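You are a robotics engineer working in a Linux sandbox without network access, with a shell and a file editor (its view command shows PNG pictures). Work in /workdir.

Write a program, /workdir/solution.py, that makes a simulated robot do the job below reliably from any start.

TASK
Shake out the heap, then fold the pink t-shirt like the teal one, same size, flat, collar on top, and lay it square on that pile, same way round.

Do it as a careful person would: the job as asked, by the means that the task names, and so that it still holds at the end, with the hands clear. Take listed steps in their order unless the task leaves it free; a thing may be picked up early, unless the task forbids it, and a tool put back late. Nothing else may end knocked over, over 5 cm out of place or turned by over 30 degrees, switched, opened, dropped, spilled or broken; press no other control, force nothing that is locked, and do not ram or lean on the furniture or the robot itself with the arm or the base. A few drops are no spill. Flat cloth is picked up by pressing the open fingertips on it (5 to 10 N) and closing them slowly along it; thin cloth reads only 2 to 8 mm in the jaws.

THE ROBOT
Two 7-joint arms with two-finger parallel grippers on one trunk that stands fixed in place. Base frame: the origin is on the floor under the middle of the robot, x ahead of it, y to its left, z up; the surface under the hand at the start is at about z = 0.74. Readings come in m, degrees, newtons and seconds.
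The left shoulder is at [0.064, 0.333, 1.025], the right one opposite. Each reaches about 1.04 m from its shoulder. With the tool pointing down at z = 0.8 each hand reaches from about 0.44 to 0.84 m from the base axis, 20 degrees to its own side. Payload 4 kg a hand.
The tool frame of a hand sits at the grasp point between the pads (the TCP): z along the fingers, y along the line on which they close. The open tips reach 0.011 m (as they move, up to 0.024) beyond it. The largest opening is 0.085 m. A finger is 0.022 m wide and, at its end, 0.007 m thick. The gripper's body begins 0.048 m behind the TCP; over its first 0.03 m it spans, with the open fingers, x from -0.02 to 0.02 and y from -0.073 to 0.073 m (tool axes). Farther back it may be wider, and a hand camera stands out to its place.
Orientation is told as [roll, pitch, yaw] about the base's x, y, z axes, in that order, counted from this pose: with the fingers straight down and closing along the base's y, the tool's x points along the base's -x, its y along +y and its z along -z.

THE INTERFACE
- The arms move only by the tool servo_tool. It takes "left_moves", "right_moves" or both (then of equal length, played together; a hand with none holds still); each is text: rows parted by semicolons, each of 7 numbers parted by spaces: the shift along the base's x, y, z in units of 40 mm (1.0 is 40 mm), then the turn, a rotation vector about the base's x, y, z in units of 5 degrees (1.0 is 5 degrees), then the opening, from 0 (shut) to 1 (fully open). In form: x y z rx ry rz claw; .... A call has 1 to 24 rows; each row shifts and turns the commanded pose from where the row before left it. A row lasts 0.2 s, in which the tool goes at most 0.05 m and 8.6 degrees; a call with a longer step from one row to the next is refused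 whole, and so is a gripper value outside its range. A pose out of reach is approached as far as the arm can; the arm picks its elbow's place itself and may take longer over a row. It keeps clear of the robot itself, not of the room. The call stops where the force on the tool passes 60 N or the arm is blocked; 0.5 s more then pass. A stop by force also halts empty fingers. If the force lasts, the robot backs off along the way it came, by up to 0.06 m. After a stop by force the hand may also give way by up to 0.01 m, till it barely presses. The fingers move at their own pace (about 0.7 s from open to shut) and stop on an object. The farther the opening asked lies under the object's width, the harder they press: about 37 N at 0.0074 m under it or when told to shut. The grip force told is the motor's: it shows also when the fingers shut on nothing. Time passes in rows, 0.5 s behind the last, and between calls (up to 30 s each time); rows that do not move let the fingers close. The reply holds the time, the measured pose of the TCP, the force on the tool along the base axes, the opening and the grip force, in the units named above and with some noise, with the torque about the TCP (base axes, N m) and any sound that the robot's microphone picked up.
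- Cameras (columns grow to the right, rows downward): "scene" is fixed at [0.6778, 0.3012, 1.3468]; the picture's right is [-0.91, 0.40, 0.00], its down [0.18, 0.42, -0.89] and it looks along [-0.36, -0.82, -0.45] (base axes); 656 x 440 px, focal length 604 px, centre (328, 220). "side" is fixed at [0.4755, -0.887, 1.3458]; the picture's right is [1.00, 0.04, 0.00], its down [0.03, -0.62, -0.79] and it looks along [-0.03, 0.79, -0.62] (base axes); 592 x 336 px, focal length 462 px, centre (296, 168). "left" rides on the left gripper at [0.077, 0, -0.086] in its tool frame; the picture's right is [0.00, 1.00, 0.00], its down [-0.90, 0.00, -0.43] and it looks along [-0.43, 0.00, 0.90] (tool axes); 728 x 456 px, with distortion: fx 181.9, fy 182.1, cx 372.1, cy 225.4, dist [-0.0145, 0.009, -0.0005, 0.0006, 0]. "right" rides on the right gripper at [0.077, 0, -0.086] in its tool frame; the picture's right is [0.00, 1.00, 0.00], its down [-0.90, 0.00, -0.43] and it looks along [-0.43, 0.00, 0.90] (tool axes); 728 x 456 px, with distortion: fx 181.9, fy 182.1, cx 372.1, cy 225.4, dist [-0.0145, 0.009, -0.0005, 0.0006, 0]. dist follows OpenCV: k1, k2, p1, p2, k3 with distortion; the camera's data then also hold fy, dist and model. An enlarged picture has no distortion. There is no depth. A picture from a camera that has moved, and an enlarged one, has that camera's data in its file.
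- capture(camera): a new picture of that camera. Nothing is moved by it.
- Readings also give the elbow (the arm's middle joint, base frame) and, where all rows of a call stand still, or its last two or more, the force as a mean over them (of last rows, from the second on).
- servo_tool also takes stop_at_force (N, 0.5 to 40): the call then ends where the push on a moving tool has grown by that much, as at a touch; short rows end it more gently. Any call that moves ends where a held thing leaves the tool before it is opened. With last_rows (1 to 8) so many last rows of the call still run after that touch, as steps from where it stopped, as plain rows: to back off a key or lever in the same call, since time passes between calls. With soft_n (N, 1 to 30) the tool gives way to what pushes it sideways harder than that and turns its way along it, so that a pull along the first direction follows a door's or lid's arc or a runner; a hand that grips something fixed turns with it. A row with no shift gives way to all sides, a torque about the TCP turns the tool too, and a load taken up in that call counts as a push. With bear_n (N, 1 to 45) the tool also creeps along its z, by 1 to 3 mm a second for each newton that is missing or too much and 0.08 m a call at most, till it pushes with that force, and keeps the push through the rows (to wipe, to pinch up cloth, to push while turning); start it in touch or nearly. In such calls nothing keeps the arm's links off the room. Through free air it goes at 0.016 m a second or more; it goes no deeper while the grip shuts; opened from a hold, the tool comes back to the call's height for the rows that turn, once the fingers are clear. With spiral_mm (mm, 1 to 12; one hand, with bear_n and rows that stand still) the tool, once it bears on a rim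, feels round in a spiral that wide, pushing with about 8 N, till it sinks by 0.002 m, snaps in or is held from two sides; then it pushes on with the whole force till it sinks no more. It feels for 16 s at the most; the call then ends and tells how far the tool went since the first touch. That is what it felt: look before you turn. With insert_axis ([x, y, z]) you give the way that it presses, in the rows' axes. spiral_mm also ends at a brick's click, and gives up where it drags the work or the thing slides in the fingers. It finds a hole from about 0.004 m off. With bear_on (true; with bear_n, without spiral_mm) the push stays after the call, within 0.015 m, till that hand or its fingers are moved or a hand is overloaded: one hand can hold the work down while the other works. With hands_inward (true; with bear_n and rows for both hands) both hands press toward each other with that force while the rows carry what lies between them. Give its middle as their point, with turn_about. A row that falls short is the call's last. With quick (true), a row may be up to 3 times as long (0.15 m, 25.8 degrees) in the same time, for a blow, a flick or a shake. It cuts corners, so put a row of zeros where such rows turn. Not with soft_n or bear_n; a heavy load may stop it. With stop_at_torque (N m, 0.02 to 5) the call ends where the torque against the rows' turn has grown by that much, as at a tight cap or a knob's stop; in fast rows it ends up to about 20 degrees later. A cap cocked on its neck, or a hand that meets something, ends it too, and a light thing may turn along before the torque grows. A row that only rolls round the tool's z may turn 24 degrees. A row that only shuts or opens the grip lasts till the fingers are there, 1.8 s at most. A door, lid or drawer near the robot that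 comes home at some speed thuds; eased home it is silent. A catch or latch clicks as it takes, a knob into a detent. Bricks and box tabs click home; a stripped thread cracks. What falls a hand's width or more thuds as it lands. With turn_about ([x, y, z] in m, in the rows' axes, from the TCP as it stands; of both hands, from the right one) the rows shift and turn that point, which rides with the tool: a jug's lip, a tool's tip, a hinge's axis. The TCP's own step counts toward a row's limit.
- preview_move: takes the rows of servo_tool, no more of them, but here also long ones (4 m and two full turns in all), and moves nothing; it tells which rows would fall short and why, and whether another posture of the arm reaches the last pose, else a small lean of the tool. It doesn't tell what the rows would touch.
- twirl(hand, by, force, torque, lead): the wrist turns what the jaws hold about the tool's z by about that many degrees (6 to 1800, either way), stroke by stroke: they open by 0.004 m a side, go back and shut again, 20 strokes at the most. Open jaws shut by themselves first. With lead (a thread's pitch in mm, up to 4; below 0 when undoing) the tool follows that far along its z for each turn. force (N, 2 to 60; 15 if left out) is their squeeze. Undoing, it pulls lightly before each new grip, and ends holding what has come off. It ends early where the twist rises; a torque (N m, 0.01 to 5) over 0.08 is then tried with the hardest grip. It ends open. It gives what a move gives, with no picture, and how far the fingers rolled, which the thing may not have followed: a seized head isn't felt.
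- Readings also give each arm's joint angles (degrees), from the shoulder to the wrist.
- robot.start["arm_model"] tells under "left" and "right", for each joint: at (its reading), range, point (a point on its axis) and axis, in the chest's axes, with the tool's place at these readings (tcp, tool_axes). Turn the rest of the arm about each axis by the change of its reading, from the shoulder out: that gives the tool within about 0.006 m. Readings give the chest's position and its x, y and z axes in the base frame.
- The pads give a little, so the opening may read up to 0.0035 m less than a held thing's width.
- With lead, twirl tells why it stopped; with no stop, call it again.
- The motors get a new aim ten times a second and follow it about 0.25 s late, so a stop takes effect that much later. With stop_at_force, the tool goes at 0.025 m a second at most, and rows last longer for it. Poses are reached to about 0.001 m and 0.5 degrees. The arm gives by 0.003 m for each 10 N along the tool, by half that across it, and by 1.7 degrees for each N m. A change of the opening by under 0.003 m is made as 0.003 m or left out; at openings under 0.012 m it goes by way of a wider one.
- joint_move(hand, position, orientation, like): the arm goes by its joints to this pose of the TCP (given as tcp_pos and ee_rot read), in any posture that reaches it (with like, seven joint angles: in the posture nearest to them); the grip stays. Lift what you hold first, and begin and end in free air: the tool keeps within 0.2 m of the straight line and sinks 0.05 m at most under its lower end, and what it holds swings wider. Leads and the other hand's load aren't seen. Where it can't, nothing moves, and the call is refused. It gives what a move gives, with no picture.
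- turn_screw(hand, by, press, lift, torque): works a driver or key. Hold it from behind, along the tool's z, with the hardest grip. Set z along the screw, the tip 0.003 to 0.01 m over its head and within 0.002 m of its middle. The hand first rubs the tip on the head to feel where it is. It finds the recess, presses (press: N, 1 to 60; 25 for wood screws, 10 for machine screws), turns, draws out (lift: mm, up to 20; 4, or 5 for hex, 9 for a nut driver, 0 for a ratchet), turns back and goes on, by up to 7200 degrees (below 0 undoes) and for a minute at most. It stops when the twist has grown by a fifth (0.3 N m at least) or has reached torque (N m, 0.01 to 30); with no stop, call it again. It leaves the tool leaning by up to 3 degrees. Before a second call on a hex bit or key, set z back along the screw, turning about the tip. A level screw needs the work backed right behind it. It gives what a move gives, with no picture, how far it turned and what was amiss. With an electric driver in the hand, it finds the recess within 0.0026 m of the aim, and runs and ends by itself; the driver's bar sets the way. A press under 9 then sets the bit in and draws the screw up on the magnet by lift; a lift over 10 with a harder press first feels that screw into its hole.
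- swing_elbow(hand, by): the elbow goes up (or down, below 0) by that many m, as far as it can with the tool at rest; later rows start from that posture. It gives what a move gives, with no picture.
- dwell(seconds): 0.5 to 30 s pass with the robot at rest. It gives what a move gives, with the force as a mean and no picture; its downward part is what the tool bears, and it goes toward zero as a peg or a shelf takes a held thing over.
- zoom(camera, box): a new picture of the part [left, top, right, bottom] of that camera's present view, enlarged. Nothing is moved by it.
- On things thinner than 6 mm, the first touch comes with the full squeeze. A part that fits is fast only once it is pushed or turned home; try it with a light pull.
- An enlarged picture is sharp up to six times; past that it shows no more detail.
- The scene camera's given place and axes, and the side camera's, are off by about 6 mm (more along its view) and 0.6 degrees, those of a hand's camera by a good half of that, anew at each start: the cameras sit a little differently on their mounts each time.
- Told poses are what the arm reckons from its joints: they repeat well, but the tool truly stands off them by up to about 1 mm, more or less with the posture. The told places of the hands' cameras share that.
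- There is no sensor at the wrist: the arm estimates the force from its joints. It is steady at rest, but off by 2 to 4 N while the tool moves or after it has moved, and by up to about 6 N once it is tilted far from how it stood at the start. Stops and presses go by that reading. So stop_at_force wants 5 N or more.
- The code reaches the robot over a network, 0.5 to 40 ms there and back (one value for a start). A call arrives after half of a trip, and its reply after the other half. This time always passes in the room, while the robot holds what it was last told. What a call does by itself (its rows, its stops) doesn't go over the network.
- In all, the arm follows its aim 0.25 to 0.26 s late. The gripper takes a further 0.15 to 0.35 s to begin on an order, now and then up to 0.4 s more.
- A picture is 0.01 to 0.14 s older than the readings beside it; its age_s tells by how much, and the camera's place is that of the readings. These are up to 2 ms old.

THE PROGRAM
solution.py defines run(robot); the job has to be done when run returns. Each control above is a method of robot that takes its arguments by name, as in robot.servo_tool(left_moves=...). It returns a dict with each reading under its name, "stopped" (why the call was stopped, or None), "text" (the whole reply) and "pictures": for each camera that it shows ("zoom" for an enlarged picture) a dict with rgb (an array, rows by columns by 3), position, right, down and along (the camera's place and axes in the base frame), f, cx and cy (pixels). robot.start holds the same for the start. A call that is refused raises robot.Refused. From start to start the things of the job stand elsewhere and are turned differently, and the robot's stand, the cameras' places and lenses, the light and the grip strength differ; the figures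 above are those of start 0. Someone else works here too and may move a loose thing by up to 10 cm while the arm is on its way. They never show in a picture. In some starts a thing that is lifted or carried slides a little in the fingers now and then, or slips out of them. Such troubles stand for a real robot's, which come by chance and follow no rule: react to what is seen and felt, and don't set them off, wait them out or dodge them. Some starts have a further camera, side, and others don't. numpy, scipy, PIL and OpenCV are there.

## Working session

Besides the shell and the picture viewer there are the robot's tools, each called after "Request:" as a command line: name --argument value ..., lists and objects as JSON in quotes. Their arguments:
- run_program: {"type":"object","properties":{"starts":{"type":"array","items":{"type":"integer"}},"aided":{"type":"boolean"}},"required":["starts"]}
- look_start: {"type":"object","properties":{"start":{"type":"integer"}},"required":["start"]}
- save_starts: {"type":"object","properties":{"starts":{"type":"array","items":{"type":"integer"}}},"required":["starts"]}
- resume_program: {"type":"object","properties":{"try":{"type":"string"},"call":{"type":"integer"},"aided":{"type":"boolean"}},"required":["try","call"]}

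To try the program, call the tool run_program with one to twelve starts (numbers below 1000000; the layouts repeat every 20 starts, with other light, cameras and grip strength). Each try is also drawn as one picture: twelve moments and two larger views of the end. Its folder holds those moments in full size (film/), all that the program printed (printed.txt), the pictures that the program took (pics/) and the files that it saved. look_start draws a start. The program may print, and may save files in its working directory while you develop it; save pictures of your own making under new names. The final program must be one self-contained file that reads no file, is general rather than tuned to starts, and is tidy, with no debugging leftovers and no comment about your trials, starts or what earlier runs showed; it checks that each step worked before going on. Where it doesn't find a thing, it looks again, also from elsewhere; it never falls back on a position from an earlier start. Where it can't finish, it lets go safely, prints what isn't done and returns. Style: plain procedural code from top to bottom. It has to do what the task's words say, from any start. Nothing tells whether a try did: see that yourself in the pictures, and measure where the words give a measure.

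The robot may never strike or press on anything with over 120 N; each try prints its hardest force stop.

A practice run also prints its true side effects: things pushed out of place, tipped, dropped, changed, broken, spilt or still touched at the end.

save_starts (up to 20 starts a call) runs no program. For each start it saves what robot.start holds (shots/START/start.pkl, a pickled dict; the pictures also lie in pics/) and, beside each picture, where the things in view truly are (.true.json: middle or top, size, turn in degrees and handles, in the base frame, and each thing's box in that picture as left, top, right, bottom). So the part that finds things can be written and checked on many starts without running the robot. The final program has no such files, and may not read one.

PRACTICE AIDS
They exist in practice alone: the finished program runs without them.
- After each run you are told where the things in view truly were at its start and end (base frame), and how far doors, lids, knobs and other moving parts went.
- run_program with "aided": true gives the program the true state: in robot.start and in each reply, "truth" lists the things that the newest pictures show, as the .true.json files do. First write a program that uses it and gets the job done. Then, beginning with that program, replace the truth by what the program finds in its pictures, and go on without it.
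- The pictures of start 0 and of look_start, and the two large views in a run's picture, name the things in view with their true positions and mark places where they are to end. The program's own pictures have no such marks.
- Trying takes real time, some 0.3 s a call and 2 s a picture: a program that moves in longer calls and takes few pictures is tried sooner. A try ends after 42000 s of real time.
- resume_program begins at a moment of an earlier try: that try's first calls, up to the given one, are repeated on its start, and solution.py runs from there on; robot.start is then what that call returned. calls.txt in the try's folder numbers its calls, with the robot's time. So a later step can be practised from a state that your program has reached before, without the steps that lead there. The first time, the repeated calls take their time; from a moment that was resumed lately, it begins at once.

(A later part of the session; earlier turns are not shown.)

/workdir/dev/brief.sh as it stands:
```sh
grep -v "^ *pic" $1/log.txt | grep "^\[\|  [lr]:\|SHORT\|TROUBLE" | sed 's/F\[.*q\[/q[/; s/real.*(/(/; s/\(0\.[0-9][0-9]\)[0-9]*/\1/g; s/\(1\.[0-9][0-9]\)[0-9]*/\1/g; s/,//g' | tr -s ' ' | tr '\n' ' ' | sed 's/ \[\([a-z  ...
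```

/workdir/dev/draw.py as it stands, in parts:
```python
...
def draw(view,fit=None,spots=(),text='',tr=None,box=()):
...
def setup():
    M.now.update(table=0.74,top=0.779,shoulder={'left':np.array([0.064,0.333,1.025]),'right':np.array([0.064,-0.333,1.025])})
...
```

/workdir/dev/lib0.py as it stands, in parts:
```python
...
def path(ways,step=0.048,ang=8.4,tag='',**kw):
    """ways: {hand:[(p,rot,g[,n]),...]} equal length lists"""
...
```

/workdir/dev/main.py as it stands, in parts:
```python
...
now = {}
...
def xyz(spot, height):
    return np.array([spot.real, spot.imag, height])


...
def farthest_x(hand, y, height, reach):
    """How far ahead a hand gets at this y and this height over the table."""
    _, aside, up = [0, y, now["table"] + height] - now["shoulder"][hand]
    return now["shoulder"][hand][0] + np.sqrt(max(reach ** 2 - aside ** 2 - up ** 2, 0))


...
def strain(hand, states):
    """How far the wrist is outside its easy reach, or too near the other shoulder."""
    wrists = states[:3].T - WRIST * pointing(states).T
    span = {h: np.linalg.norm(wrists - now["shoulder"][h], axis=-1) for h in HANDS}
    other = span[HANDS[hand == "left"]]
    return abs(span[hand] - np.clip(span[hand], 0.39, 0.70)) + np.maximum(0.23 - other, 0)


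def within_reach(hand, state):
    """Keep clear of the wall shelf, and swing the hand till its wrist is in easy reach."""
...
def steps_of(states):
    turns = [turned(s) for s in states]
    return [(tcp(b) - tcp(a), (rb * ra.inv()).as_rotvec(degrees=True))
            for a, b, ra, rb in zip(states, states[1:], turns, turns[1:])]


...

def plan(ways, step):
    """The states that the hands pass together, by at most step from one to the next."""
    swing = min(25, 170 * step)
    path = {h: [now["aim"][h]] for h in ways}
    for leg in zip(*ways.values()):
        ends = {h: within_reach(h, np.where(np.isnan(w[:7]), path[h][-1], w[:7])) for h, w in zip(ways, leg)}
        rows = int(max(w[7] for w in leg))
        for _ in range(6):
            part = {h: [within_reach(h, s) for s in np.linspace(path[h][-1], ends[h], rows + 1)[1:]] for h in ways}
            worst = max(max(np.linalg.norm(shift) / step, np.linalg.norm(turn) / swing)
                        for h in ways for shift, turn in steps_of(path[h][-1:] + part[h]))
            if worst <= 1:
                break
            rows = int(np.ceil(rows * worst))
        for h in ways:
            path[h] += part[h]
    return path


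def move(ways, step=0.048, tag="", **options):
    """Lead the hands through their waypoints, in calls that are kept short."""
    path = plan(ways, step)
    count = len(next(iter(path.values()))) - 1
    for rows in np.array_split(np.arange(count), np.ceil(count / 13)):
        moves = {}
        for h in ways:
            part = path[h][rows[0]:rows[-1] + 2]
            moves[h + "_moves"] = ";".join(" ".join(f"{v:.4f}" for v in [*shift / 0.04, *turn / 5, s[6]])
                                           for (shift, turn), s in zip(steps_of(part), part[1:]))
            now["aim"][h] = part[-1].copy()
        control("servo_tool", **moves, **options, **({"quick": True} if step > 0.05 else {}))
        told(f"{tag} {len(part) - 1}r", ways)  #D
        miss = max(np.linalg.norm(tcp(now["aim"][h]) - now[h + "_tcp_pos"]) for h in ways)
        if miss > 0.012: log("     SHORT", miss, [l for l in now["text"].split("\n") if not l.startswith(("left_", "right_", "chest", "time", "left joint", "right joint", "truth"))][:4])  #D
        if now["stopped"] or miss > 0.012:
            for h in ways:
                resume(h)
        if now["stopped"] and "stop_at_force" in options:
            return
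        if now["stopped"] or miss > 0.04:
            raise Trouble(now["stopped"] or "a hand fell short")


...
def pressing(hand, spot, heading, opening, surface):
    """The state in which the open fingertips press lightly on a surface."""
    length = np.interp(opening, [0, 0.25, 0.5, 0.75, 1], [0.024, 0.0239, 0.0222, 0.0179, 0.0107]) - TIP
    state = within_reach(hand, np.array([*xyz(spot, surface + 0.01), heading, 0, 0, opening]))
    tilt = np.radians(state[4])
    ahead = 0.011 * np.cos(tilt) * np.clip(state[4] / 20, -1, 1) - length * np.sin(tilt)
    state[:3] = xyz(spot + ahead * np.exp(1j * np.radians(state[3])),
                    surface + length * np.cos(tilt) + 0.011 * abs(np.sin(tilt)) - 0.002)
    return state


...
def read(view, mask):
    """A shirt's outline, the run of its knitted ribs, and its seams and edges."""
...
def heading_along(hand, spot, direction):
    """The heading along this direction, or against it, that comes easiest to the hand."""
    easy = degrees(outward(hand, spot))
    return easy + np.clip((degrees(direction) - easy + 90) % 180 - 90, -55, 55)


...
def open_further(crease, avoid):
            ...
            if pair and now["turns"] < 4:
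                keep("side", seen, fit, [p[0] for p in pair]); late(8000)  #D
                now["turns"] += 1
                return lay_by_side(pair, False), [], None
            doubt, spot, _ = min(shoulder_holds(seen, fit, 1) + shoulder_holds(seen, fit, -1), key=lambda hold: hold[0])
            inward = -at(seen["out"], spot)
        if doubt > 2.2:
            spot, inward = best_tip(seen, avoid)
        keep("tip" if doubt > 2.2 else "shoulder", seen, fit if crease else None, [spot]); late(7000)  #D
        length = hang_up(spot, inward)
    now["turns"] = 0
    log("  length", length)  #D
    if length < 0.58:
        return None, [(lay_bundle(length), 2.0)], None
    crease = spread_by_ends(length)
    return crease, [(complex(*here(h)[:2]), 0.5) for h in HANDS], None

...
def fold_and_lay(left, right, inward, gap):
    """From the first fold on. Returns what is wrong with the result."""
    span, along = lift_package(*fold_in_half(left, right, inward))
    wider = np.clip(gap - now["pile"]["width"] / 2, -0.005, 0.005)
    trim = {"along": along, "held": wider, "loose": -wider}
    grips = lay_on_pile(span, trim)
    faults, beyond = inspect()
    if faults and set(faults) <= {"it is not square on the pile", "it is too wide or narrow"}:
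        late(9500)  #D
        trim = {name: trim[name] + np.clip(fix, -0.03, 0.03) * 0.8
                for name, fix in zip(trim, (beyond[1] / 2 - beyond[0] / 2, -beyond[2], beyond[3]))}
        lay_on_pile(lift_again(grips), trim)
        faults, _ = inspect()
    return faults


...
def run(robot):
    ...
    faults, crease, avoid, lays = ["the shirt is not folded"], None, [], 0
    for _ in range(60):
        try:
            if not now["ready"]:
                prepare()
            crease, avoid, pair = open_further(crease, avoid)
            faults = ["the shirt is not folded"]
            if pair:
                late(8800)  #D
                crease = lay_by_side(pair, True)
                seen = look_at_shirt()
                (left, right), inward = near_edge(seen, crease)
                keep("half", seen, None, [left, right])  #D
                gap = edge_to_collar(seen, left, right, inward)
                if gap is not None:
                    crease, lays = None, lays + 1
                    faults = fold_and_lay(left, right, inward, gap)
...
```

```bash
cd /workdir; bash dev/brief.sh /tmp/mock/flatR_start0 | sed -n '/\[turn/,$p' | head -34 | cut -c1-330; grep -n "WARN SHELF" -A3 /tmp/mock/flatR_start0/log.txt | head; (SLIP=1,3,6,9 FORCE=1 LIM=260 timeout 550 python3 dev/mock.py 17 flatR > /tmp/m1.txt 2>&1 &) ; SLIP=4 FORCE=1 LIM=200 timeout 550 python3 dev/mock.py 13 flatR > /tmp/m2.txt 2>&1; sleep 40; cat /tmp/m1.txt /tmp/m2.txt | grep -v "UPR\|\^\^\|File"
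```

```text
[turn 4r] (+1.5)   l:[ 0.61 -0.11 1.32] q[45 29 -12 38 37 69 -110] [ 48. 20. -50.]   r:[ 0.44 -0.32 1.33] q[-52 3 -46 54 -10 102 52] [ 48. 22. -10.]
[over pile 8r] (+2.6)   l:[0.66 0.05 1.29 ] q[1 11 -28 83 11 22 -57] [ 1. 53. -45.]   r:[0.40 0.03 1.3 ] q[15 18 -51 49 18 93 -58] [ 1. 16. 20.]
[flap 8r] (+2.1)   l:[ 0.67 -0.16 1.08 ] q[28 42 -24 56 23 44 -61] [ 1. 30. -30.]   r:[ 0.41 -0.18 1.08] q[-30 12 -50 92 -5 75 -17] [ 1. 0. 15.]
[panel 8r] (+2.1)   l:[0.67 0.10 0.82] q[-8 62 -41 63 14 56 -20] [ 1. 0. -25.]   r:[0.41 0.09 0.82] q[39 57 -31 65 30 78 -70] [ 1. -3. -12.]
[let go 6r] (+1.7)   l:[0.67 0.13 0.99] q[-10 52 -44 50 10 78 -21] [ 1. 0. -25.]   r:[0.41 0.12 0.99] q[46 53 -32 39 27 105 -64] [ 1. -3. -12.] [lookout] (+2.0)   r:[ 0.41 -0.62 1.24 ] q[-51 23 -21 43 6 111 34] [0. 5. 0.] [ 1r] (+0.7)   r:[ 0.41 -0.62 1.24 ] q[-51 23 -21 43 6 111 34] [0. 5. 0.] [lookout] (+2.0)   l:[0.43 0. 1.19
[over 8r] (+2.8)   l:[0.67 0.08 0.82] q[11 63 -31 47 29 75 -35] [1. 0. 0.]   r:[0.41 0.08 0.82] q[31 49 -33 83 29 57 -70] [1. 0. 0.]
[down 2r] (+0.9)   l:[0.67 0.08 0.80] q[11 65 -31 49 29 72 -36] [1. 0. 0.]   r:[0.41 0.08 0.80] q[32 51 -32 84 30 54 -71] [1. 0. 0.]
[shut 1r] (+0.7)   l:[0.67 0.08 0.80] q[11 65 -31 49 29 72 -36] [1. 0. 0.]   r:[0.41 0.08 0.80] q[32 51 -32 84 30 54 -71] [1. 0. 0.]
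[lift again 9r] (+2.4)   l:[ 0.66 -0.00 1.31] q[10 15 -29 74 28 30 -74] [ 1. 53. -45.]   r:[ 0.40 -0.02 1.32] q[2 15 -57 48 14 98 -52] [ 1. 16. 20.]
[over pile 3r] (+1.1)   l:[0.66 0.05 1.28] q[-4 13 -35 83 18 21 -63] [ 1. 53. -45.]   r:[0.41 0.03 1.29] q[11 18 -56 51 20 92 -59] [ 1. 16. 20.]
[flap 8r] (+2.1)   l:[ 0.67 -0.16 1.07] q[26 44 -30 55 30 45 -63] [ 1. 30. -30.]   r:[ 0.42 -0.18 1.07] q[-35 16 -58 92 -1 74 -20] [ 1. 0. 15.]
[panel 8r] (+2.1)   l:[0.68 0.09 0.82] q[-8 65 -46 60 20 58 -24] [ 1. 0. -25.]   r:[0.41 0.08 0.82] q[37 57 -34 66 32 78 -71] [ 1. -3. -12.]
[let go 6r] (+1.7)   l:[0.68 0.12 0.99] q[-9 55 -50 47 16 80 -24] [ 1. 0. -25.]   r:[0.41 0.11 0.99] q[43 52 -35 41 30 104 -64] [ 1. -3. -12.] [lookout] (+2.0)   r:[ 0.41 -0.62 1.24 ] q[-51 23 -21 43 6 111 34] [0. 5. 0.] [ 1r] (+0.7)   r:[ 0.41 -0.62 1.24 ] q[-51 23 -21 43 6 111 34] [0. 5. 0.] [lookout] (+2.0)   l:[0.43 0. 1.19 
[aside 5r] (+2.2)   l:[0.29 0.5 1.2 ] q[-35 -5 3 83 -3 98 38] [0. 5. 0.]
[over 8r] (+2.4)   r:[ 0.70 -0.03 0.83] q[20 66 -21 37 22 74 -32] [1. 5. 1.]
[down 2r] (+0.9)   r:[ 0.70 -0.03 0.80] q[20 68 -21 37 22 73 -32] [1. 4. 0.]
[shut 1r] (+0.7)   r:[ 0.70 -0.03 0.80] q[20 68 -21 37 22 73 -32] [1. 4. 0.]
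[off 7r] (+2.0)   r:[ 0.60 -0.27 1.30] q[-28 -2 -31 85 -4 41 4] [ 6. 55. 0.]
[hang 3r] (+1.4)   r:[ 0.52 -0.51 1.60] q[-39 2 -18 35 0 69 1] [-21. 73. 0.] [lookout] (+2.0)   l:[0.43 0. 1.19 ] q[27 29 -37 46 22 106 -53] [0. 5. 0.]
[watch 5r] (+4.0)   l:[ 0.51 -0.02 1.18] q[-25 14 -49 114 -101 34 127] [-62. 75. 0.]
[shake 5r] (+3.2)   r:[ 0.52 -0.51 1.60] q[-41 2 -20 35 1 69 0] [-21. 73. 0.]
[bundle 4r] (+1.4)   r:[ 0.49 -0.35 1.20] q[-37 -5 -29 88 -5 66 6] [-2. 30. 0.]
[bundle 5r] (+1.6)   r:[ 0.49 -0.78 0.82 ] q[-50 49 -7 75 7 46 -4] [-46. 10. 0.]
[let go 6r] (+1.7)   r:[ 0.49 -0.81 0.99 ] q[-52 44 -8 53 6 74 -1] [-46. 10. 0.] [lookout] (+2.0)   l:[0.43 0. 1.19 ] q[27 29 -37 46 22 106 -53] [0. 5. 0.] [lookout] (+2.0)   r:[ 0.41 -0.62 1.24 ] q[-51 23 -21 43 6 111 34] [0. 5. 0.] [ 1r] (+0.7)   r:[ 0.41 -0.62 1.24 ] q[-51 23 -21 43 6 111 34] [0. 5. 0.] 
178:   WARN SHELF left [0.64 0.07 1.4 ]
179-[lift again 9r] real 3 sim 78.7 (+2.4)  
180-     l:[ 0.663 -0.005  1.317] F[-28.9  -0.6   0. ] w0.005 g0 q[10, 15, -29, 74, 28, 30, -74] [  1.  53. -45.] 
181-     r:[ 0.406 -0.025  1.327] F[28.9  0.6 -0. ] w0.005 g0 q[2, 15, -57, 48, 14, 98, -52] [ 1. 16. 20.]
pile ((0.578+0.038j), np.complex128(0.9993908270190958+0.03489949670250097j))
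Looking again, because the cloth is not in the fingers
Looking again, because the cloth is not in the fingers
Looking again, because the cloth is not in the fingers
Looking again, because the cloth is not in the fingers
  t=206 GAP 0.025 20 [ 0.24 -0.47  0.86] [ 0.61 -0.84  0.86]
h in r.p})); return out
    assert len(m)<=24 and np.linalg.norm(m[i,:3])*.04<=(.15 if quick else .05) and np.linalg.norm(m[i,3:6])*5<=(25.8 if quick else 8.6) and 0<=m[i,6]<=1
AssertionError

Not done: the shirt is not folded
T 208.42194103138016 real 145.03627610206604
pile ((0.582-0.086j), np.complex128(0.9945218953682733+0.10452846326765347j))
Looking again, because the cloth is not in the fingers
  t=180 GAP 0.035 23 [0.65 0.   1.29] [ 0.41 -0.04  1.3 ]
On the pile: it is creased
rther(crease, avoid)
    return of(crease,avoid)
    late(7500)  #D
    if r.t>LIM: raise TimeoutError('late')
TimeoutError: late

Not done: it is creased
T 211.39676402180774 real 145.33286094665527
```

```bash
cd /workdir; tail -n 42 /tmp/mock/flatR_start17/log.txt | cut -c1-220; bash dev/brief.sh /tmp/mock/flatR_start17 | grep -A3 "put down" | cut -c1-250 | head -40
```

```text
     r:[ 0.418 -0.62   1.24 ] F[0. 0. 0.] w0.0425 g0 q[-51, 23, -21, 43, 6, 111, 34] [0. 5. 0.]
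[ 1r] real 0 sim 205.0 (+0.7)  
     r:[ 0.418 -0.62   1.24 ] F[0. 0. 0.] w0.085 g0 q[-51, 23, -21, 43, 6, 111, 34] [0. 5. 0.]
   pic 052_left.png glance {}
  follow pile 0.913 0j 0.0 None None
   pic 053_right.png plan
  fit {'score': np.float64(1.2771647185462713), 'origin': np.complex128(0.366119759180946-0.2888011250004131j), 'axis': np.complex128(0.7646369453643814-0.6444612802828634j), 'crease': (np.complex128(0.6411208938966383-0
  flat: collar 0.0 hem 0.942 front 0.0 score 1.277
  side holds 1.124 ((np.complex128(0.23567529037045926-0.4753128786097185j), (0.016-0.23099999999999998j)), (np.complex128(0.6114455175275298-0.8435042180397714j), np.complex128(0.5772960893854748-0.24j)))
  kept 09_side area 0.171 {}
   WARN GAP 0.025 20 [ 0.24 -0.47  0.86] [ 0.61 -0.84  0.86]
[over 8r] real 3 sim 207.2 (+2.2)  
     l:[ 0.238 -0.466  0.843] F[0. 0. 0.] w0.04675000000000001 g0 q[61, 72, -46, 36, 34, 56, -37] [-50.  16. -23.] 
     r:[ 0.612 -0.844  0.847] F[0. 0. 0.] w0.04675000000000001 g0 q[-45, 66, -7, 33, 7, 70, -4] [-44.  11.   0.]
Traceback (most recent call last):
  File "/workdir/dev/main.py", line 1194, in run
    crease, avoid, pair = open_further(crease, avoid)
                          ~~~~~~~~~~~~^^^^^^^^^^^^^^^
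  File "/workdir/dev/mock.py", line 156, in further
    return of(crease,avoid)
  File "/workdir/dev/main.py", line 943, in open_further
    return lay_by_side(pair, False), [], None
           ~~~~~~~~~~~^^^^^^^^^^^^^
  File "/workdir/dev/main.py", line 887, in lay_by_side
    a, b = pinch({"left": (a, headings[0], line), "right": (b, headings[1], -line)}, 0.45 if folding else 0.55).values()
           ~~~~~^^^^^^^^^^^^^^^^^^^^^^^^^^^^^^^^^^^^^^^^^^^^^^^^^^^^^^^^^^^^^^^^^^^^^^^^^^^^^^^^^^^^^^^^^^^^^^^
  File "/workdir/dev/main.py", line 287, in pinch
    move({h: [way(s[:3] + [0, 0, over + 0.05], *s[3:]), above[h]] for h, s in down.items()}, 0.12, tag="over")
    ~~~~^^^^^^^^^^^^^^^^^^^^^^^^^^^^^^^^^^^^^^^^^^^^^^^^^^^^^^^^^^^^^^^^^^^^^^^^^^^^^^^^^^^^^^^^^^^^^^^^^^^^^^
  File "/workdir/dev/main.py", line 198, in move
    control("servo_tool", **moves, **options, **({"quick": True} if step > 0.05 else {}))
    ~~~~~~~^^^^^^^^^^^^^^^^^^^^^^^^^^^^^^^^^^^^^^^^^^^^^^^^^^^^^^^^^^^^^^^^^^^^^^^^^^^^^^
  File "/workdir/dev/main.py", line 159, in control
    now.update(getattr(robot, name)(**arguments))
               ~~~~~~~~~~~~~~~~~~~~^^^^^^^^^^^^^
  File "/workdir/dev/mock.py", line 180, in g
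    out=f(**kw); calls.append((name,kw,{h:(r.p[h].copy(),r.R[h]) for h in r.p})); return out
  File "/workdir/dev/mock.py", line 100, in servo_tool
    assert len(m)<=24 and np.linalg.norm(m[i,:3])*.04<=(.15 if quick else .05) and np.linalg.norm(m[i,3:6])*5<=(25.8 if quick else 8.6) and 0<=m[i,6]<=1
           ^^^^^^^^^^^^^^^^^^^^^^^^^^^^^^^^^^^^^^^^^^^^^^^^^^^^^^^^^^^^^^^^^^^^^^^^^^^^^^^^^^^^^^^^^^^^^^^^^^^^^^^^^^^^^^^^^^^^^^^^^^^^^^^^^^^^^^^^^^^^^
AssertionError

[put down 1r] (+0.7)   l:[ 0.39 -0.24 1.37] q[24 30 -68 44 29 64 3] [-75. 55. 0.]
[put down 3r] (+1.5)   l:[ 0.39 -0.04 1.37] q[-37 23 -103 68 7 62 19] [-75. 55. 0.]
[put down 6r] (+1.9)   r:[ 0.51 -0.64 1.05] q[-42 14 -8 96 3 40 -2] [-34. 30. 0.]
[put down 3r] (+1.1)   r:[ 0.51 -0.64 0.84 ] q[-39 37 -5 98 6 30 -5] [-34. 15. 0.]
[put down 1r] (+0.7)   r:[ 0.51 -0.64 0.84 ] q[-39 37 -5 98 6 30 -5] [-34. 15. 0.]
[put down 3r] (+1.1)   r:[ 0.51 -0.64 1.06 ] q[-40 23 -8 76 4 65 -2] [-34. 15. 0.] [lookout] (+2.0)   l:[0.43 0. 1.19 ] q[27 29 -37 46 22 106 -53] [0. 5. 0.] [ 1r] (+0.7)   l:[0.43 0. 1.19 ] q[27 29 -37 46 22 106 -53] [0. 5. 0.] [lookout] (+2.0)   r:
[watch 5r] (+4.0)   l:[ 0.51 -0.02 1.18] q[-25 14 -48 114 -101 34 127] [-62. 75. 0.]
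[over 5r] (+1.9)   r:[ 0.35 -0.69 0.78] q[-55 41 -6 100 7 39 -4] [-50. 0. 0.]
[down 2r] (+0.9)   r:[ 0.35 -0.69 0.76 ] q[-55 44 -6 101 7 35 -4] [-50. 0. 0.]
--
[put down 1r] (+0.7)   l:[ 0.35 -0.20 1.35] q[48 8 -10 66 -9 52 12] [-68. 55. 0.]
[put down 3r] (+1.1)   l:[ 0.35 -0.00 1.35] q[33 -11 5 84 -35 64 43] [-68. 55. 0.]
[put down 6r] (+1.9)   r:[ 0.51 -0.64 1.05] q[-55 16 -25 96 12 41 -9] [-34. 30. 0.]
[put down 3r] (+1.1)   r:[ 0.51 -0.64 0.84 ] q[-46 38 -17 98 21 32 -17] [-34. 15. 0.]
[put down 1r] (+0.7)   r:[ 0.51 -0.64 0.84 ] q[-46 38 -17 98 21 32 -17] [-34. 15. 0.]
[put down 3r] (+1.1)   r:[ 0.51 -0.64 1.06 ] q[-50 25 -24 76 13 66 -9] [-34. 15. 0.] [lookout] (+2.0)   l:[0.43 0. 1.19 ] q[27 29 -37 46 22 106 -53] [0. 5. 0.] [ 1r] (+0.7)   l:[0.43 0. 1.19 ] q[27 29 -37 46 22 106 -53] [0. 5. 0.] [lookout] (+2.0)   
[watch 5r] (+4.0)   l:[ 0.51 -0.02 1.18] q[-25 14 -48 114 -101 34 127] [-62. 75. 0.]
[over 5r] (+1.6)   r:[ 0.55 -0.64 0.78] q[-43 54 -19 73 19 56 43] [22. 0. 0.]
[down 2r] (+0.9)   r:[ 0.55 -0.64 0.76 ] q[-42 57 -19 73 20 53 42] [22. 0. 0.]
--
[put down 1r] (+0.7)   l:[ 0.65 -0.21 0.78] q[43 64 1 55 -3 30 2] [-43. 30. 0.]
[put down 4r] (+1.3)   l:[ 0.65 -0.01 1.05] q[23 33 -6 66 -5 52 18] [-43. 30. 0.]
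[put down 5r] (+1.6)   r:[ 0.51 -0.64 1.05] q[-49 15 -18 96 8 40 -6] [-34. 30. 0.]
[put down 3r] (+1.1)   r:[ 0.51 -0.64 0.84 ] q[-43 38 -12 98 15 31 -12] [-34. 15. 0.]
[put down 1r] (+0.7)   r:[ 0.51 -0.64 0.84 ] q[-43 38 -12 98 15 31 -12] [-34. 15. 0.]
[put down 3r] (+1.1)   r:[ 0.51 -0.64 1.06 ] q[-46 24 -17 76 9 66 -6] [-34. 15. 0.] [lookout] (+2.0)   l:[0.43 0. 1.19 ] q[27 29 -37 46 22 106 -53] [0. 5. 0.] [ 1r] (+0.7)   l:[0.43 0. 1.19 ] q[27 29 -37 46 22 106 -53] [0. 5. 0.] [lookout] (+2.0)   r
[watch 5r] (+4.0)   l:[ 0.51 -0.02 1.18] q[-25 14 -48 114 -101 34 127] [-62. 75. 0.]
[over 7r] (+2.0)   r:[ 0.65 -0.24 0.78] q[-5 58 -30 68 29 61 37] [64. 0. 0.]
[down 2r] (+0.9)   r:[ 0.65 -0.24 0.76 ] q[-5 60 -29 69 30 58 37] [64. 0. 0.]
--
[put down 1r] (+0.7)   l:[ 0.65 -0.21 0.78] q[43 64 1 55 -2 30 2] [-43. 30. 0.]
[put down 4r] (+1.3)   l:[ 0.65 -0.01 1.05] q[23 33 -7 66 -5 52 18] [-43. 30. 0.]
[put down 5r] (+1.7)   r:[ 0.51 -0.64 1.05] q[-48 15 -16 96 7 40 -5] [-34. 30. 0.]
[put down 3r] (+1.1)   r:[ 0.51 -0.64 0.84 ] q[-42 38 -11 98 13 31 -11] [-34. 15. 0.]
[put down 1r] (+0.7)   r:[ 0.51 -0.64 0.84 ] q[-42 38 -11 98 13 31 -11] [-34. 15. 0.]
[put down 3r] (+1.1)   r:[ 0.51 -0.64 1.06 ] q[-45 24 -15 76 8 66 -5] [-34. 15. 0.] [lookout] (+2.0)   l:[0.43 0. 1.19 ] q[27 29 -37 46 22 106 -53] [0. 5. 0.] [ 1r] (+0.7)   l:[0.43 0. 1.19 ] q[27 29 -37 46 22 106 -53] [0. 5. 0.] [lookout] (+2.0)   r
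[watch 5r] (+4.0)   l:[ 0.51 -0.02 1.18] q[-25 14 -48 114 -101 34 127] [-62. 75. 0.]
[over 7r] (+2.0)   r:[ 0.64 -0.2 0.78] q[-2 58 -31 71 30 60 36] [68. 0. 0.]
[down 2r] (+0.9)   r:[ 0.64 -0.2 0.76 ] q[-2 60 -30 71 31 57 36] [68. 0. 0.]
```

```bash
cd /workdir; cat > dev/t5.py <<'EOF'
import sys; sys.path.insert(0,'/workdir/dev')
import numpy as np, draw, kin, mock
import main as M
draw.setup()
print(np.array(kin.ST['arm_model']['right']['point'])[:3], kin.ST['chest position'])
for hd in (-110,-75,-45):
  print('heading',hd)
  for x in (0.22,0.26,0.30,0.35,0.4):
    row=[]
    for y in (-0.25,-0.3,-0.35,-0.4,-0.45,-0.5,-0.55):
        spot=x+1j*y
        if spot.real>M.farthest_x('left',y,0.01,M.REACH): continue
        s=M.pressing('left',spot,M.heading_along('left',spot,np.exp(1j*np.radians(hd))),0.55,0.74)
        row.append(f"{s[3]:5.0f} {s[4]:3.0f} {float(M.strain('left',s[:,None])[0]):.3f}")
    print(x,' | '.join(row))
EOF
python3 dev/t5.py; grep -n "SHORT\|TROUBLE" -B3 runs/009_start{3,5,6,7,9,11}/log.txt | cut -c1-330 | head -70
```

```text
[[ 0.06  -0.33  -0.128]
 [ 0.059 -0.335  0.   ]
 [ 0.073 -0.345  0.21 ]] [-0.0001, 0.0, 1.0248]
heading -110
0.22  -111  10 0.006 |  -112  17 0.008 |  -115  22 0.008 |  -118  25 0.007 |  -118  28 0.005 |  -113  35 0.009 |  -108  45 0.006
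0.26  -110   3 0.003 |  -111   8 0.004 |  -112  12 0.005 |  -111  14 0.005 |  -107  23 0.007 |  -104  33 0.007 |   -99  43 0.006
0.3  -110   0 0.000 |  -110   0 0.000 |  -110   6 0.002 |  -108  16 0.006 |  -106  26 0.007 |  -102  36 0.007 |   -96  46 0.006
0.35  -110   0 0.000 |  -110   0 0.000 |  -109  10 0.004 |  -107  21 0.007 |  -103  30 0.007 |   -98  40 0.007
0.4  -110   0 0.000 |  -110   5 0.001 |  -108  16 0.006 |  -104  26 0.006 |  -100  35 0.006 |   -94  44 0.006
heading -75
0.22   -79  17 0.007 |   -75   0 0.064 |   -81   0 0.067 |  -114  27 0.007 |  -115  30 0.005 |  -113  36 0.004 |  -108  45 0.008
0.26   -77   8 0.003 |   -50  -8 0.005 |   -90   4 0.029 |  -105  19 0.005 |  -103  25 0.003 |  -101  33 0.005 |   -98  43 0.007
0.3   -75   0 0.000 |   -75   0 0.000 |   -75   4 0.002 |   -81  13 0.007 |   -86  22 0.008 |   -88  32 0.007 |   -88  42 0.007
0.35   -75   0 0.000 |   -75   0 0.000 |   -75   7 0.003 |   -75  16 0.007 |   -75  24 0.010 |   -74  33 0.009
0.4   -75   0 0.000 |   -75   3 0.001 |   -75  11 0.005 |   -74  19 0.009 |   -74  28 0.009 |   -73  37 0.008
heading -45
0.22   -42 -16 0.007 |   -22 -13 0.008 |   -47   0 0.069 |   -45   0 0.105 |   -28  -3 0.124 |   -55   1 0.146 |   -65   8 0.158
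0.26   -45  -4 0.004 |   -45  -7 0.004 |   -57   4 0.039 |   -45   0 0.078 |   -48   3 0.107 |  -101  32 0.009 |   -98  43 0.004
0.3   -45   0 0.000 |   -45   0 0.000 |   -57   4 0.005 |   -81  13 0.007 |   -86  22 0.009 |   -88  32 0.004 |   -88  42 0.007
0.35   -45   0 0.000 |   -45   0 0.000 |   -45   8 0.003 |   -50  17 0.007 |   -65  24 0.009 |   -72  33 0.009
0.4   -45   0 0.000 |   -45   3 0.001 |   -45  12 0.005 |   -46  20 0.009 |   -49  29 0.008 |   -59  38 0.008
runs/009_start3/log.txt-11-     r:[0.4203, -0.8495, 0.785] F[-0.7, -0.1, 0.6] w0.0 g18.7 q[-68, 62, -30, 60, 29, 64, -16] [-55.   0.   0.]
runs/009_start3/log.txt-12-[feel 24r] real 10 sim 28.8 (+3.4) stopped in row 14 (right hand): the force on the tool changed by as much as was asked; the commanded pose now lies on the row's line, as far along as the tool got 
runs/009_start3/log.txt-13-     r:[0.4198, -0.8496, 0.7635] F[-1.3, 0.1, 1.1] w0.0 g18.9 q[-67, 63, -29, 61, 29, 62, -16] [-55.   0.   0.]
runs/009_start3/log.txt:14:     SHORT 0.024 ["stopped in row 14 (right hand): the force on the tool changed by as much as was asked; the commanded pose now lies on the row's line, as far along as the tool got"]
--
runs/009_start3/log.txt-21-     l:[0.4736, -0.0112, 0.8245] F[1.0, -1.0, -0.4] w0.0 g12.5 q[21, 49, -33, 84, 30, 56, -22] [-40.   0.   0.]
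runs/009_start3/log.txt-22-[feel 24r] real 13 sim 36.7 (+3.4) stopped in row 14 (left hand): the force on the tool changed by as much as was asked; the commanded pose now lies on the row's line, as far along as the tool got 
runs/009_start3/log.txt-23-     l:[0.4737, -0.0119, 0.8025] F[1.1, -1.1, -0.2] w0.0 g13.1 q[22, 50, -32, 85, 31, 54, -23] [-40.   0.   0.]
runs/009_start3/log.txt:24:     SHORT 0.023 ["stopped in row 14 (left hand): the force on the tool changed by as much as was asked; the commanded pose now lies on the row's line, as far along as the tool got"]
--
runs/009_start3/log.txt-140-[spread 7r] real 157 sim 167.7 (+2.3) stopped in row 7 (left hand): the held thing left the tool; the commanded pose is now the measured one 
runs/009_start3/log.txt-141-     l:[0.3524, -0.2167, 1.3514] F[4.0, 1.3, 0.0] w0.0 g16.5 q[12, 22, -77, 62, 34, 57, -13] [-68.  55.   0.] 
runs/009_start3/log.txt-142-     r:[0.3528, -0.9018, 1.3541] F[-1.4, -2.0, -0.4] w0.0039 g22.7 q[-66, 23, -10, 35, 10, 78, -8] [-67.  43.   1.]
runs/009_start3/log.txt:143:TROUBLE stopped in row 7 (left hand): the held thing left the tool; the commanded pose is now the measured one
--
runs/009_start3/log.txt-217-[over 6r] real 19 sim 252.2 (+5.3)  
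runs/009_start3/log.txt-218-     l:[0.6218, -0.271, 0.8603] F[0.2, 0.7, -0.6] w0.0468 g0.0 q[45, 72, -45, 36, 76, 67, -72] [-7. 35. -0.] 
runs/009_start3/log.txt-219-     r:[0.2843, -0.3577, 0.8763] F[-2.2, 0.0, -0.8] w0.0468 g0.1 q[-34, 38, -49, 116, 26, 73, -21] [ 10. -33.   0.]
runs/009_start3/log.txt:220:     SHORT 0.088 ['right hand out of reach, approached as far as the arm can: row 5 (row 5: the arm would meet the other arm; short by 0.02 m and 2.0 degrees)']
runs/009_start3/log.txt:221:TROUBLE a hand fell short
runs/009_start3/log.txt-222-[clear 2r] real 3 sim 253.4 (+1.2)  
runs/009_start3/log.txt-223-     l:[0.6217, -0.271, 0.8603] F[0.7, 0.7, -0.4] w0.0576 g0.0 q[46, 72, -45, 36, 76, 67, -73] [-10.  39.  -5.]
runs/009_start3/log.txt:224:     SHORT 0.149 ['left hand out of reach, approached as far as the arm can: row 1 (row 1: the arm would meet the other arm; short by 0.074 m and 3.0 degrees)']
--
runs/009_start3/log.txt-253-
runs/009_start3/log.txt-254-[clear 2r] real 3 sim 254.7 (+1.3)  
runs/009_start3/log.txt-255-     l:[0.6217, -0.271, 0.8603] F[0.6, 0.8, -0.3] w0.0687 g0.0 q[46, 72, -45, 36, 76, 67, -73] [-10.  39.  -4.]
runs/009_start3/log.txt:256:     SHORT 0.149 ['left hand out of reach, approached as far as the arm can: row 1 (row 1: the arm would meet the other arm; short by 0.075 m and 3.0 degrees)']
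--
runs/009_start5/log.txt-11-     r:[0.4198, -0.8499, 0.7851] F[1.4, 0.0, 0.9] w0.0 g30.2 q[-68, 62, -29, 60, 29, 64, -16] [-55.   0.   0.]
runs/009_start5/log.txt-12-[feel 24r] real 10 sim 27.8 (+3.4) stopped in row 14 (right hand): the force on the tool changed by as much as was asked; the commanded pose now lies on the row's line, as far along as the tool got 
runs/009_start5/log.txt-13-     r:[0.4197, -0.8499, 0.764] F[0.6, 0.2, 1.5] w0.0 g30.6 q[-67, 63, -29, 61, 29, 62, -16] [-55.   0.   0.]
runs/009_start5/log.txt:14:     SHORT 0.024 ["stopped in row 14 (right hand): the force on the tool changed by as much as was asked; the commanded pose now lies on the row's line, as far along as the tool got"]
--
runs/009_start5/log.txt-21-     l:[0.4706, -0.0011, 0.8242] F[0.3, 1.1, 0.9] w0.0 g33.4 q[20, 48, -33, 86, 29, 55, -22] [-39.   0.   0.]
runs/009_start5/log.txt-22-[feel 24r] real 14 sim 35.6 (+3.5) stopped in row 15 (left hand): the force on the tool changed by as much as was asked; the commanded pose now lies on the row's line, as far along as the tool got 
runs/009_start5/log.txt-23-     l:[0.471, -0.0011, 0.8018] F[-0.1, 0.1, 2.5] w0.0 g32.9 q[21, 50, -32, 87, 30, 53, -23] [-39.   0.   0.]
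runs/009_start5/log.txt:24:     SHORT 0.022 ["stopped in row 15 (left hand): the force on the tool changed by as much as was asked; the commanded pose now lies on the row's line, as far along as the tool got"]
--
runs/009_start5/log.txt-125-[over 7r] real 22 sim 142.8 (+3.9)  
runs/009_start5/log.txt-126-     l:[0.2631, -0.5038, 0.7747] F[1.2, 0.5, 0.2] w0.0473 g0.0 q[74, 76, -26, 37, 52, 44, -45] [-59.  35.  -0.] 
runs/009_start5/log.txt-127-     r:[0.6083, -0.9836, 0.7729] F[1.2, 1.0, -2.6] w0.0462 g0.2 q[-56, 76, -25, 35, 35, 44, -18] [-54.  31.   0.]
runs/009_start5/log.txt:128:     SHORT 0.017 []
runs/009_start5/log.txt-129-[down 2r] real 27 sim 144.4 (+1.6)  
runs/009_start5/log.txt-130-     l:[0.2653, -0.5091, 0.7747] F[0.1, 0.4, 2.7] w0.0473 g0.0 q[74, 76, -27, 37, 54, 43, -47] [-59.  34.   0.] 
runs/009_start5/log.txt-131-     r:[0.6123, -0.9902, 0.778] F[0.4, 1.5, 1.6] w0.0462 g0.0 q[-56, 75, -24, 36, 35, 41, -19] [-54.  31.   0.]
runs/009_start5/log.txt:132:     SHORT 0.017 []
--
runs/009_start5/log.txt-136-[shut on 2r] real 32 sim 149.0 (+0.9)  
runs/009_start5/log.txt-137-     l:[0.2649, -0.5103, 0.7807] F[-0.3, 0.0, 2.1] w0.0 g28.8 q[74, 76, -27, 37, 54, 43, -47] [-58.  35.  -0.] 
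runs/009_start5/log.txt-138-     r:[0.6126, -0.9902, 0.7836] F[0.8, 1.0, 1.5] w0.0017 g40.6 q[-56, 74, -24, 36, 35, 42, -19] [-54.  32.  -0.]
runs/009_start5/log.txt:139:TROUBLE the cloth is not in the fingers
runs/009_start5/log.txt-140-[empty 2r] real 43 sim 150.2 (+1.2)  
runs/009_start5/log.txt-141-     l:[0.265, -0.5097, 0.7862] F[1.0, -0.7, 2.7] w0.034 g0.0 q[74, 75, -27, 37, 54, 44, -47] [-59.  36.  -0.]
runs/009_start5/log.txt:142:     SHORT 0.043 ['left hand out of reach, approached as far as the arm can: row 1 (row 1: the arm would meet the other arm; short by 0.019 m and 0.0 degrees)']
--
runs/009_start6/log.txt-11-     r:[0.4199, -0.8495, 0.7849] F[-0.7, 0.9, -0.8] w0.0 g23.3 q[-56, 58, -3, 61, 3, 61, -1] [-55.   0.   0.]
runs/009_start6/log.txt-12-[feel 24r] real 10 sim 28.6 (+3.4) stopped in row 14 (right hand): the force on the tool changed by as much as was asked; the commanded pose now lies on the row's line, as far along as the tool got 
runs/009_start6/log.txt-13-     r:[0.4199, -0.8503, 0.7643] F[0.0, 1.3, 0.9] w0.0 g23.5 q[-56, 60, -2, 61, 3, 59, -1] [-55.   0.   0.]
runs/009_start6/log.txt:14:     SHORT 0.024 ["stopped in row 14 (right hand): the force on the tool changed by as much as was asked; the commanded pose now lies on the row's line, as far along as the tool got"]
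--
runs/009_start6/log.txt-21-     l:[0.4358, 0.0237, 0.825] F[-0.3, -0.1, -2.0] w0.0 g25.8 q[18, 44, -34, 96, 30, 50, -25] [-40.   0.   0.]
runs/009_start6/log.txt-22-[feel 24r] real 11 sim 36.5 (+3.3) stopped in row 14 (left hand): the force on the tool changed by as much as was asked; the commanded pose now lies on the row's line, as far along as the tool got 
runs/009_start6/log.txt-23-     l:[0.4355, 0.0237, 0.8032] F[-1.2, 0.8, -0.4] w0.0 g22.2 q[19, 45, -33, 96, 32, 47, -26] [-40.   0.   0.]
runs/009_start6/log.txt:24:     SHORT 0.023 ["stopped in row 14 (left hand): the force on the tool changed by as much as was asked; the commanded pose now lies on the row's line, as far along as the tool got"]
--
runs/009_start7/log.txt-11-     r:[0.4198, -0.8498, 0.7848] F[1.2, 1.2, 2.2] w0.0 g31.8 q[-56, 58, -2, 61, 2, 61, -1] [-55.   0.   0.]
runs/009_start7/log.txt-12-[feel 24r] real 11 sim 28.1 (+3.6) stopped in row 15 (right hand): the force on the tool changed by as much as was asked; the commanded pose now lies on the row's line, as far along as the tool got 
runs/009_start7/log.txt-13-     r:[0.4198, -0.8504, 0.7635] F[1.0, 1.0, 2.9] w0.0 g32.0 q[-56, 60, -2, 61, 2, 59, -1] [-55.   0.   0.]
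runs/009_start7/log.txt:14:     SHORT 0.024 ["stopped in row 15 (right hand): the force on the tool changed by as much as was asked; the commanded pose now lies on the row's line, as far along as the tool got"]
```

```bash
cd /workdir; python3 - <<'EOF'
s=open('dev/main.py').read()
a=s.index("def plan(ways, step):"); b=s.index("def move(")
s=s[:a]+'''def strides(path, step):
    """How many times too long each step of the hands is."""
    return np.max([[max(np.linalg.norm(shift) / step, np.linalg.norm(turn) / min(25, 170 * step))
                    for shift, turn in steps_of(states)] for states in path.values()], axis=0)


def plan(ways, step):
    """The states that the hands pass together, by at most step from one to the next."""
    path = {h: [now["aim"][h]] for h in ways}
    for leg in zip(*ways.values()):
        ends = {h: within_reach(h, np.where(np.isnan(w[:7]), path[h][-1], w[:7])) for h, w in zip(ways, leg)}
        rows = int(max(w[7] for w in leg))
        for _ in range(3):
            part = {h: path[h][-1:] + [within_reach(h, s) for s in np.linspace(path[h][-1], ends[h], rows + 1)[1:]] for h in ways}
            if strides(part, step).max() <= 1:
                break
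            rows = int(np.ceil(rows * strides(part, step).max()))
        for h in ways:
            path[h] += part[h][1:]
    while strides(path, step).max() > 1:
        k = strides(path, step).argmax()
        for states in path.values():
            states.insert(k + 1, (states[k] + states[k + 1]) / 2)
    return path


'''+s[b:]
s=s.replace('''    state = within_reach(hand, np.array([*xyz(spot, surface + 0.01), heading, 0, 0, opening]))
''','''    for turn in (0, -20, 20, -40, 40, -60, 60, 0):
        state = within_reach(hand, np.array([*xyz(spot, surface + 0.01), heading + turn, 0, 0, opening]))
        if strain(hand, state) < 0.003 and state[4] > -10:
            break
''')
open('dev/main.py','w').write(s)
EOF
python3 dev/t5.py | tail -12;  (SLIP=1,3,6,9 FORCE=1 LIM=260 timeout 550 python3 dev/mock.py 17 flatR > /tmp/m1.txt 2>&1 &) ; LIM=200 timeout 550 python3 dev/mock.py 16 heap > /tmp/m2.txt 2>&1; sleep 60; cat /tmp/m1.txt /tmp/m2.txt | grep -v "UPR\|\^\^\|File"
```

```text
heading -75
0.22   -79  17 0.007 |  -100  20 0.008 |  -119  20 0.008 |  -114  27 0.007 |  -115  30 0.005 |  -113  36 0.004 |  -108  45 0.008
0.26   -77   8 0.003 |   -97  11 0.005 |  -102  16 0.005 |  -105  19 0.005 |  -103  25 0.003 |  -101  33 0.005 |   -98  43 0.007
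0.3   -75   0 0.000 |   -75   0 0.000 |   -75   4 0.002 |   -81  13 0.007 |   -86  22 0.008 |   -88  32 0.007 |   -88  42 0.007
0.35   -75   0 0.000 |   -75   0 0.000 |   -75   7 0.003 |   -75  16 0.007 |   -75  24 0.010 |   -74  33 0.009
0.4   -75   0 0.000 |   -75   3 0.001 |   -75  11 0.005 |   -74  19 0.009 |   -74  28 0.009 |   -73  37 0.008
heading -45
0.22   -87  15 0.007 |   -92  23 0.008 |  -112  23 0.008 |  -114  28 0.006 |  -115  30 0.005 |  -113  36 0.004 |  -108  45 0.007
0.26   -45  -4 0.004 |   -45  -7 0.004 |  -108  13 0.005 |  -105  19 0.005 |  -104  24 0.003 |  -101  32 0.009 |   -98  43 0.004
0.3   -45   0 0.000 |   -45   0 0.000 |   -57   4 0.005 |   -81  13 0.007 |   -86  22 0.009 |   -88  32 0.004 |   -88  42 0.007
0.35   -45   0 0.000 |   -45   0 0.000 |   -45   8 0.003 |   -50  17 0.007 |   -65  24 0.009 |   -72  33 0.009
0.4   -45   0 0.000 |   -45   3 0.001 |   -45  12 0.005 |   -46  20 0.009 |   -49  29 0.008 |   -59  38 0.008
pile ((0.578+0.038j), np.complex128(0.9993908270190958+0.03489949670250097j))
Looking again, because the cloth is not in the fingers
Looking again, because the cloth is not in the fingers
Looking again, because the cloth is not in the fingers
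Looking again, because the cloth is not in the fingers
v/mock.py", line 156, in further
    return of(crease,avoid)
    keep("side", seen, fit, [p[0] for p in pair]); late(8000)  #D
    if r.t>LIM: raise TimeoutError('late')
TimeoutError: late

Not done: the shirt is not folded
T 266.8262121783276 real 188.4372489452362
pile ((0.508+0.05j), np.complex128(0.9998476951563913+0.01745240643728351j))
  t=28 SHELF right [ 0.62 -0.51  1.37]
On the pile: it is not square on the pile; it is too long or short; a part sticks out or is missing; the collar is not on top in the middle
    crease, avoid, pair = open_further(crease, avoid)
    late(7500)  #D
    if r.t>LIM: raise TimeoutError('late')
TimeoutError: late

Not done: it is not square on the pile; it is too long or short; a part sticks out or is missing; the collar is not on top in the middle
T 200.48941321551388 real 145.51917600631714
```

```bash
cd /workdir; sed -i 's/if strain(hand, state) < 0.003 and state\[4\] > -10:/if strain(hand, state) < 0.003:/; s/late(7000)/late(7800)/; s/late(8000)/late(8800)/; s/late(8800)  #D\n//; s/late(9500)/late(10200)/' dev/main.py; sed -i 's/^                late(8800)  #D/                late(9500)  #D/' dev/main.py; grep -n "late(" dev/main.py; cp dev/main.py solution.py; cp dev/main.py dev/main_r2.py; python3 -c "import solution"
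```

```text
50:def late(limit):  #D
491:        lines.append(blur(cv2.dilate(np.clip(2 * blur(line, 1.5), 0, 1), np.ones((7, 7))), 3))
746:            halves = np.split(cv2.dilate(seam, np.ones((4, 1))), 2, axis=1)
936:        late(7500)  #D
951:                keep("side", seen, fit, [p[0] for p in pair]); late(8800)  #D
958:        keep("tip" if doubt > 2.2 else "shoulder", seen, fit if crease else None, [spot]); late(7800)  #D
1166:        late(10200)  #D
1207:                late(9500)  #D
```

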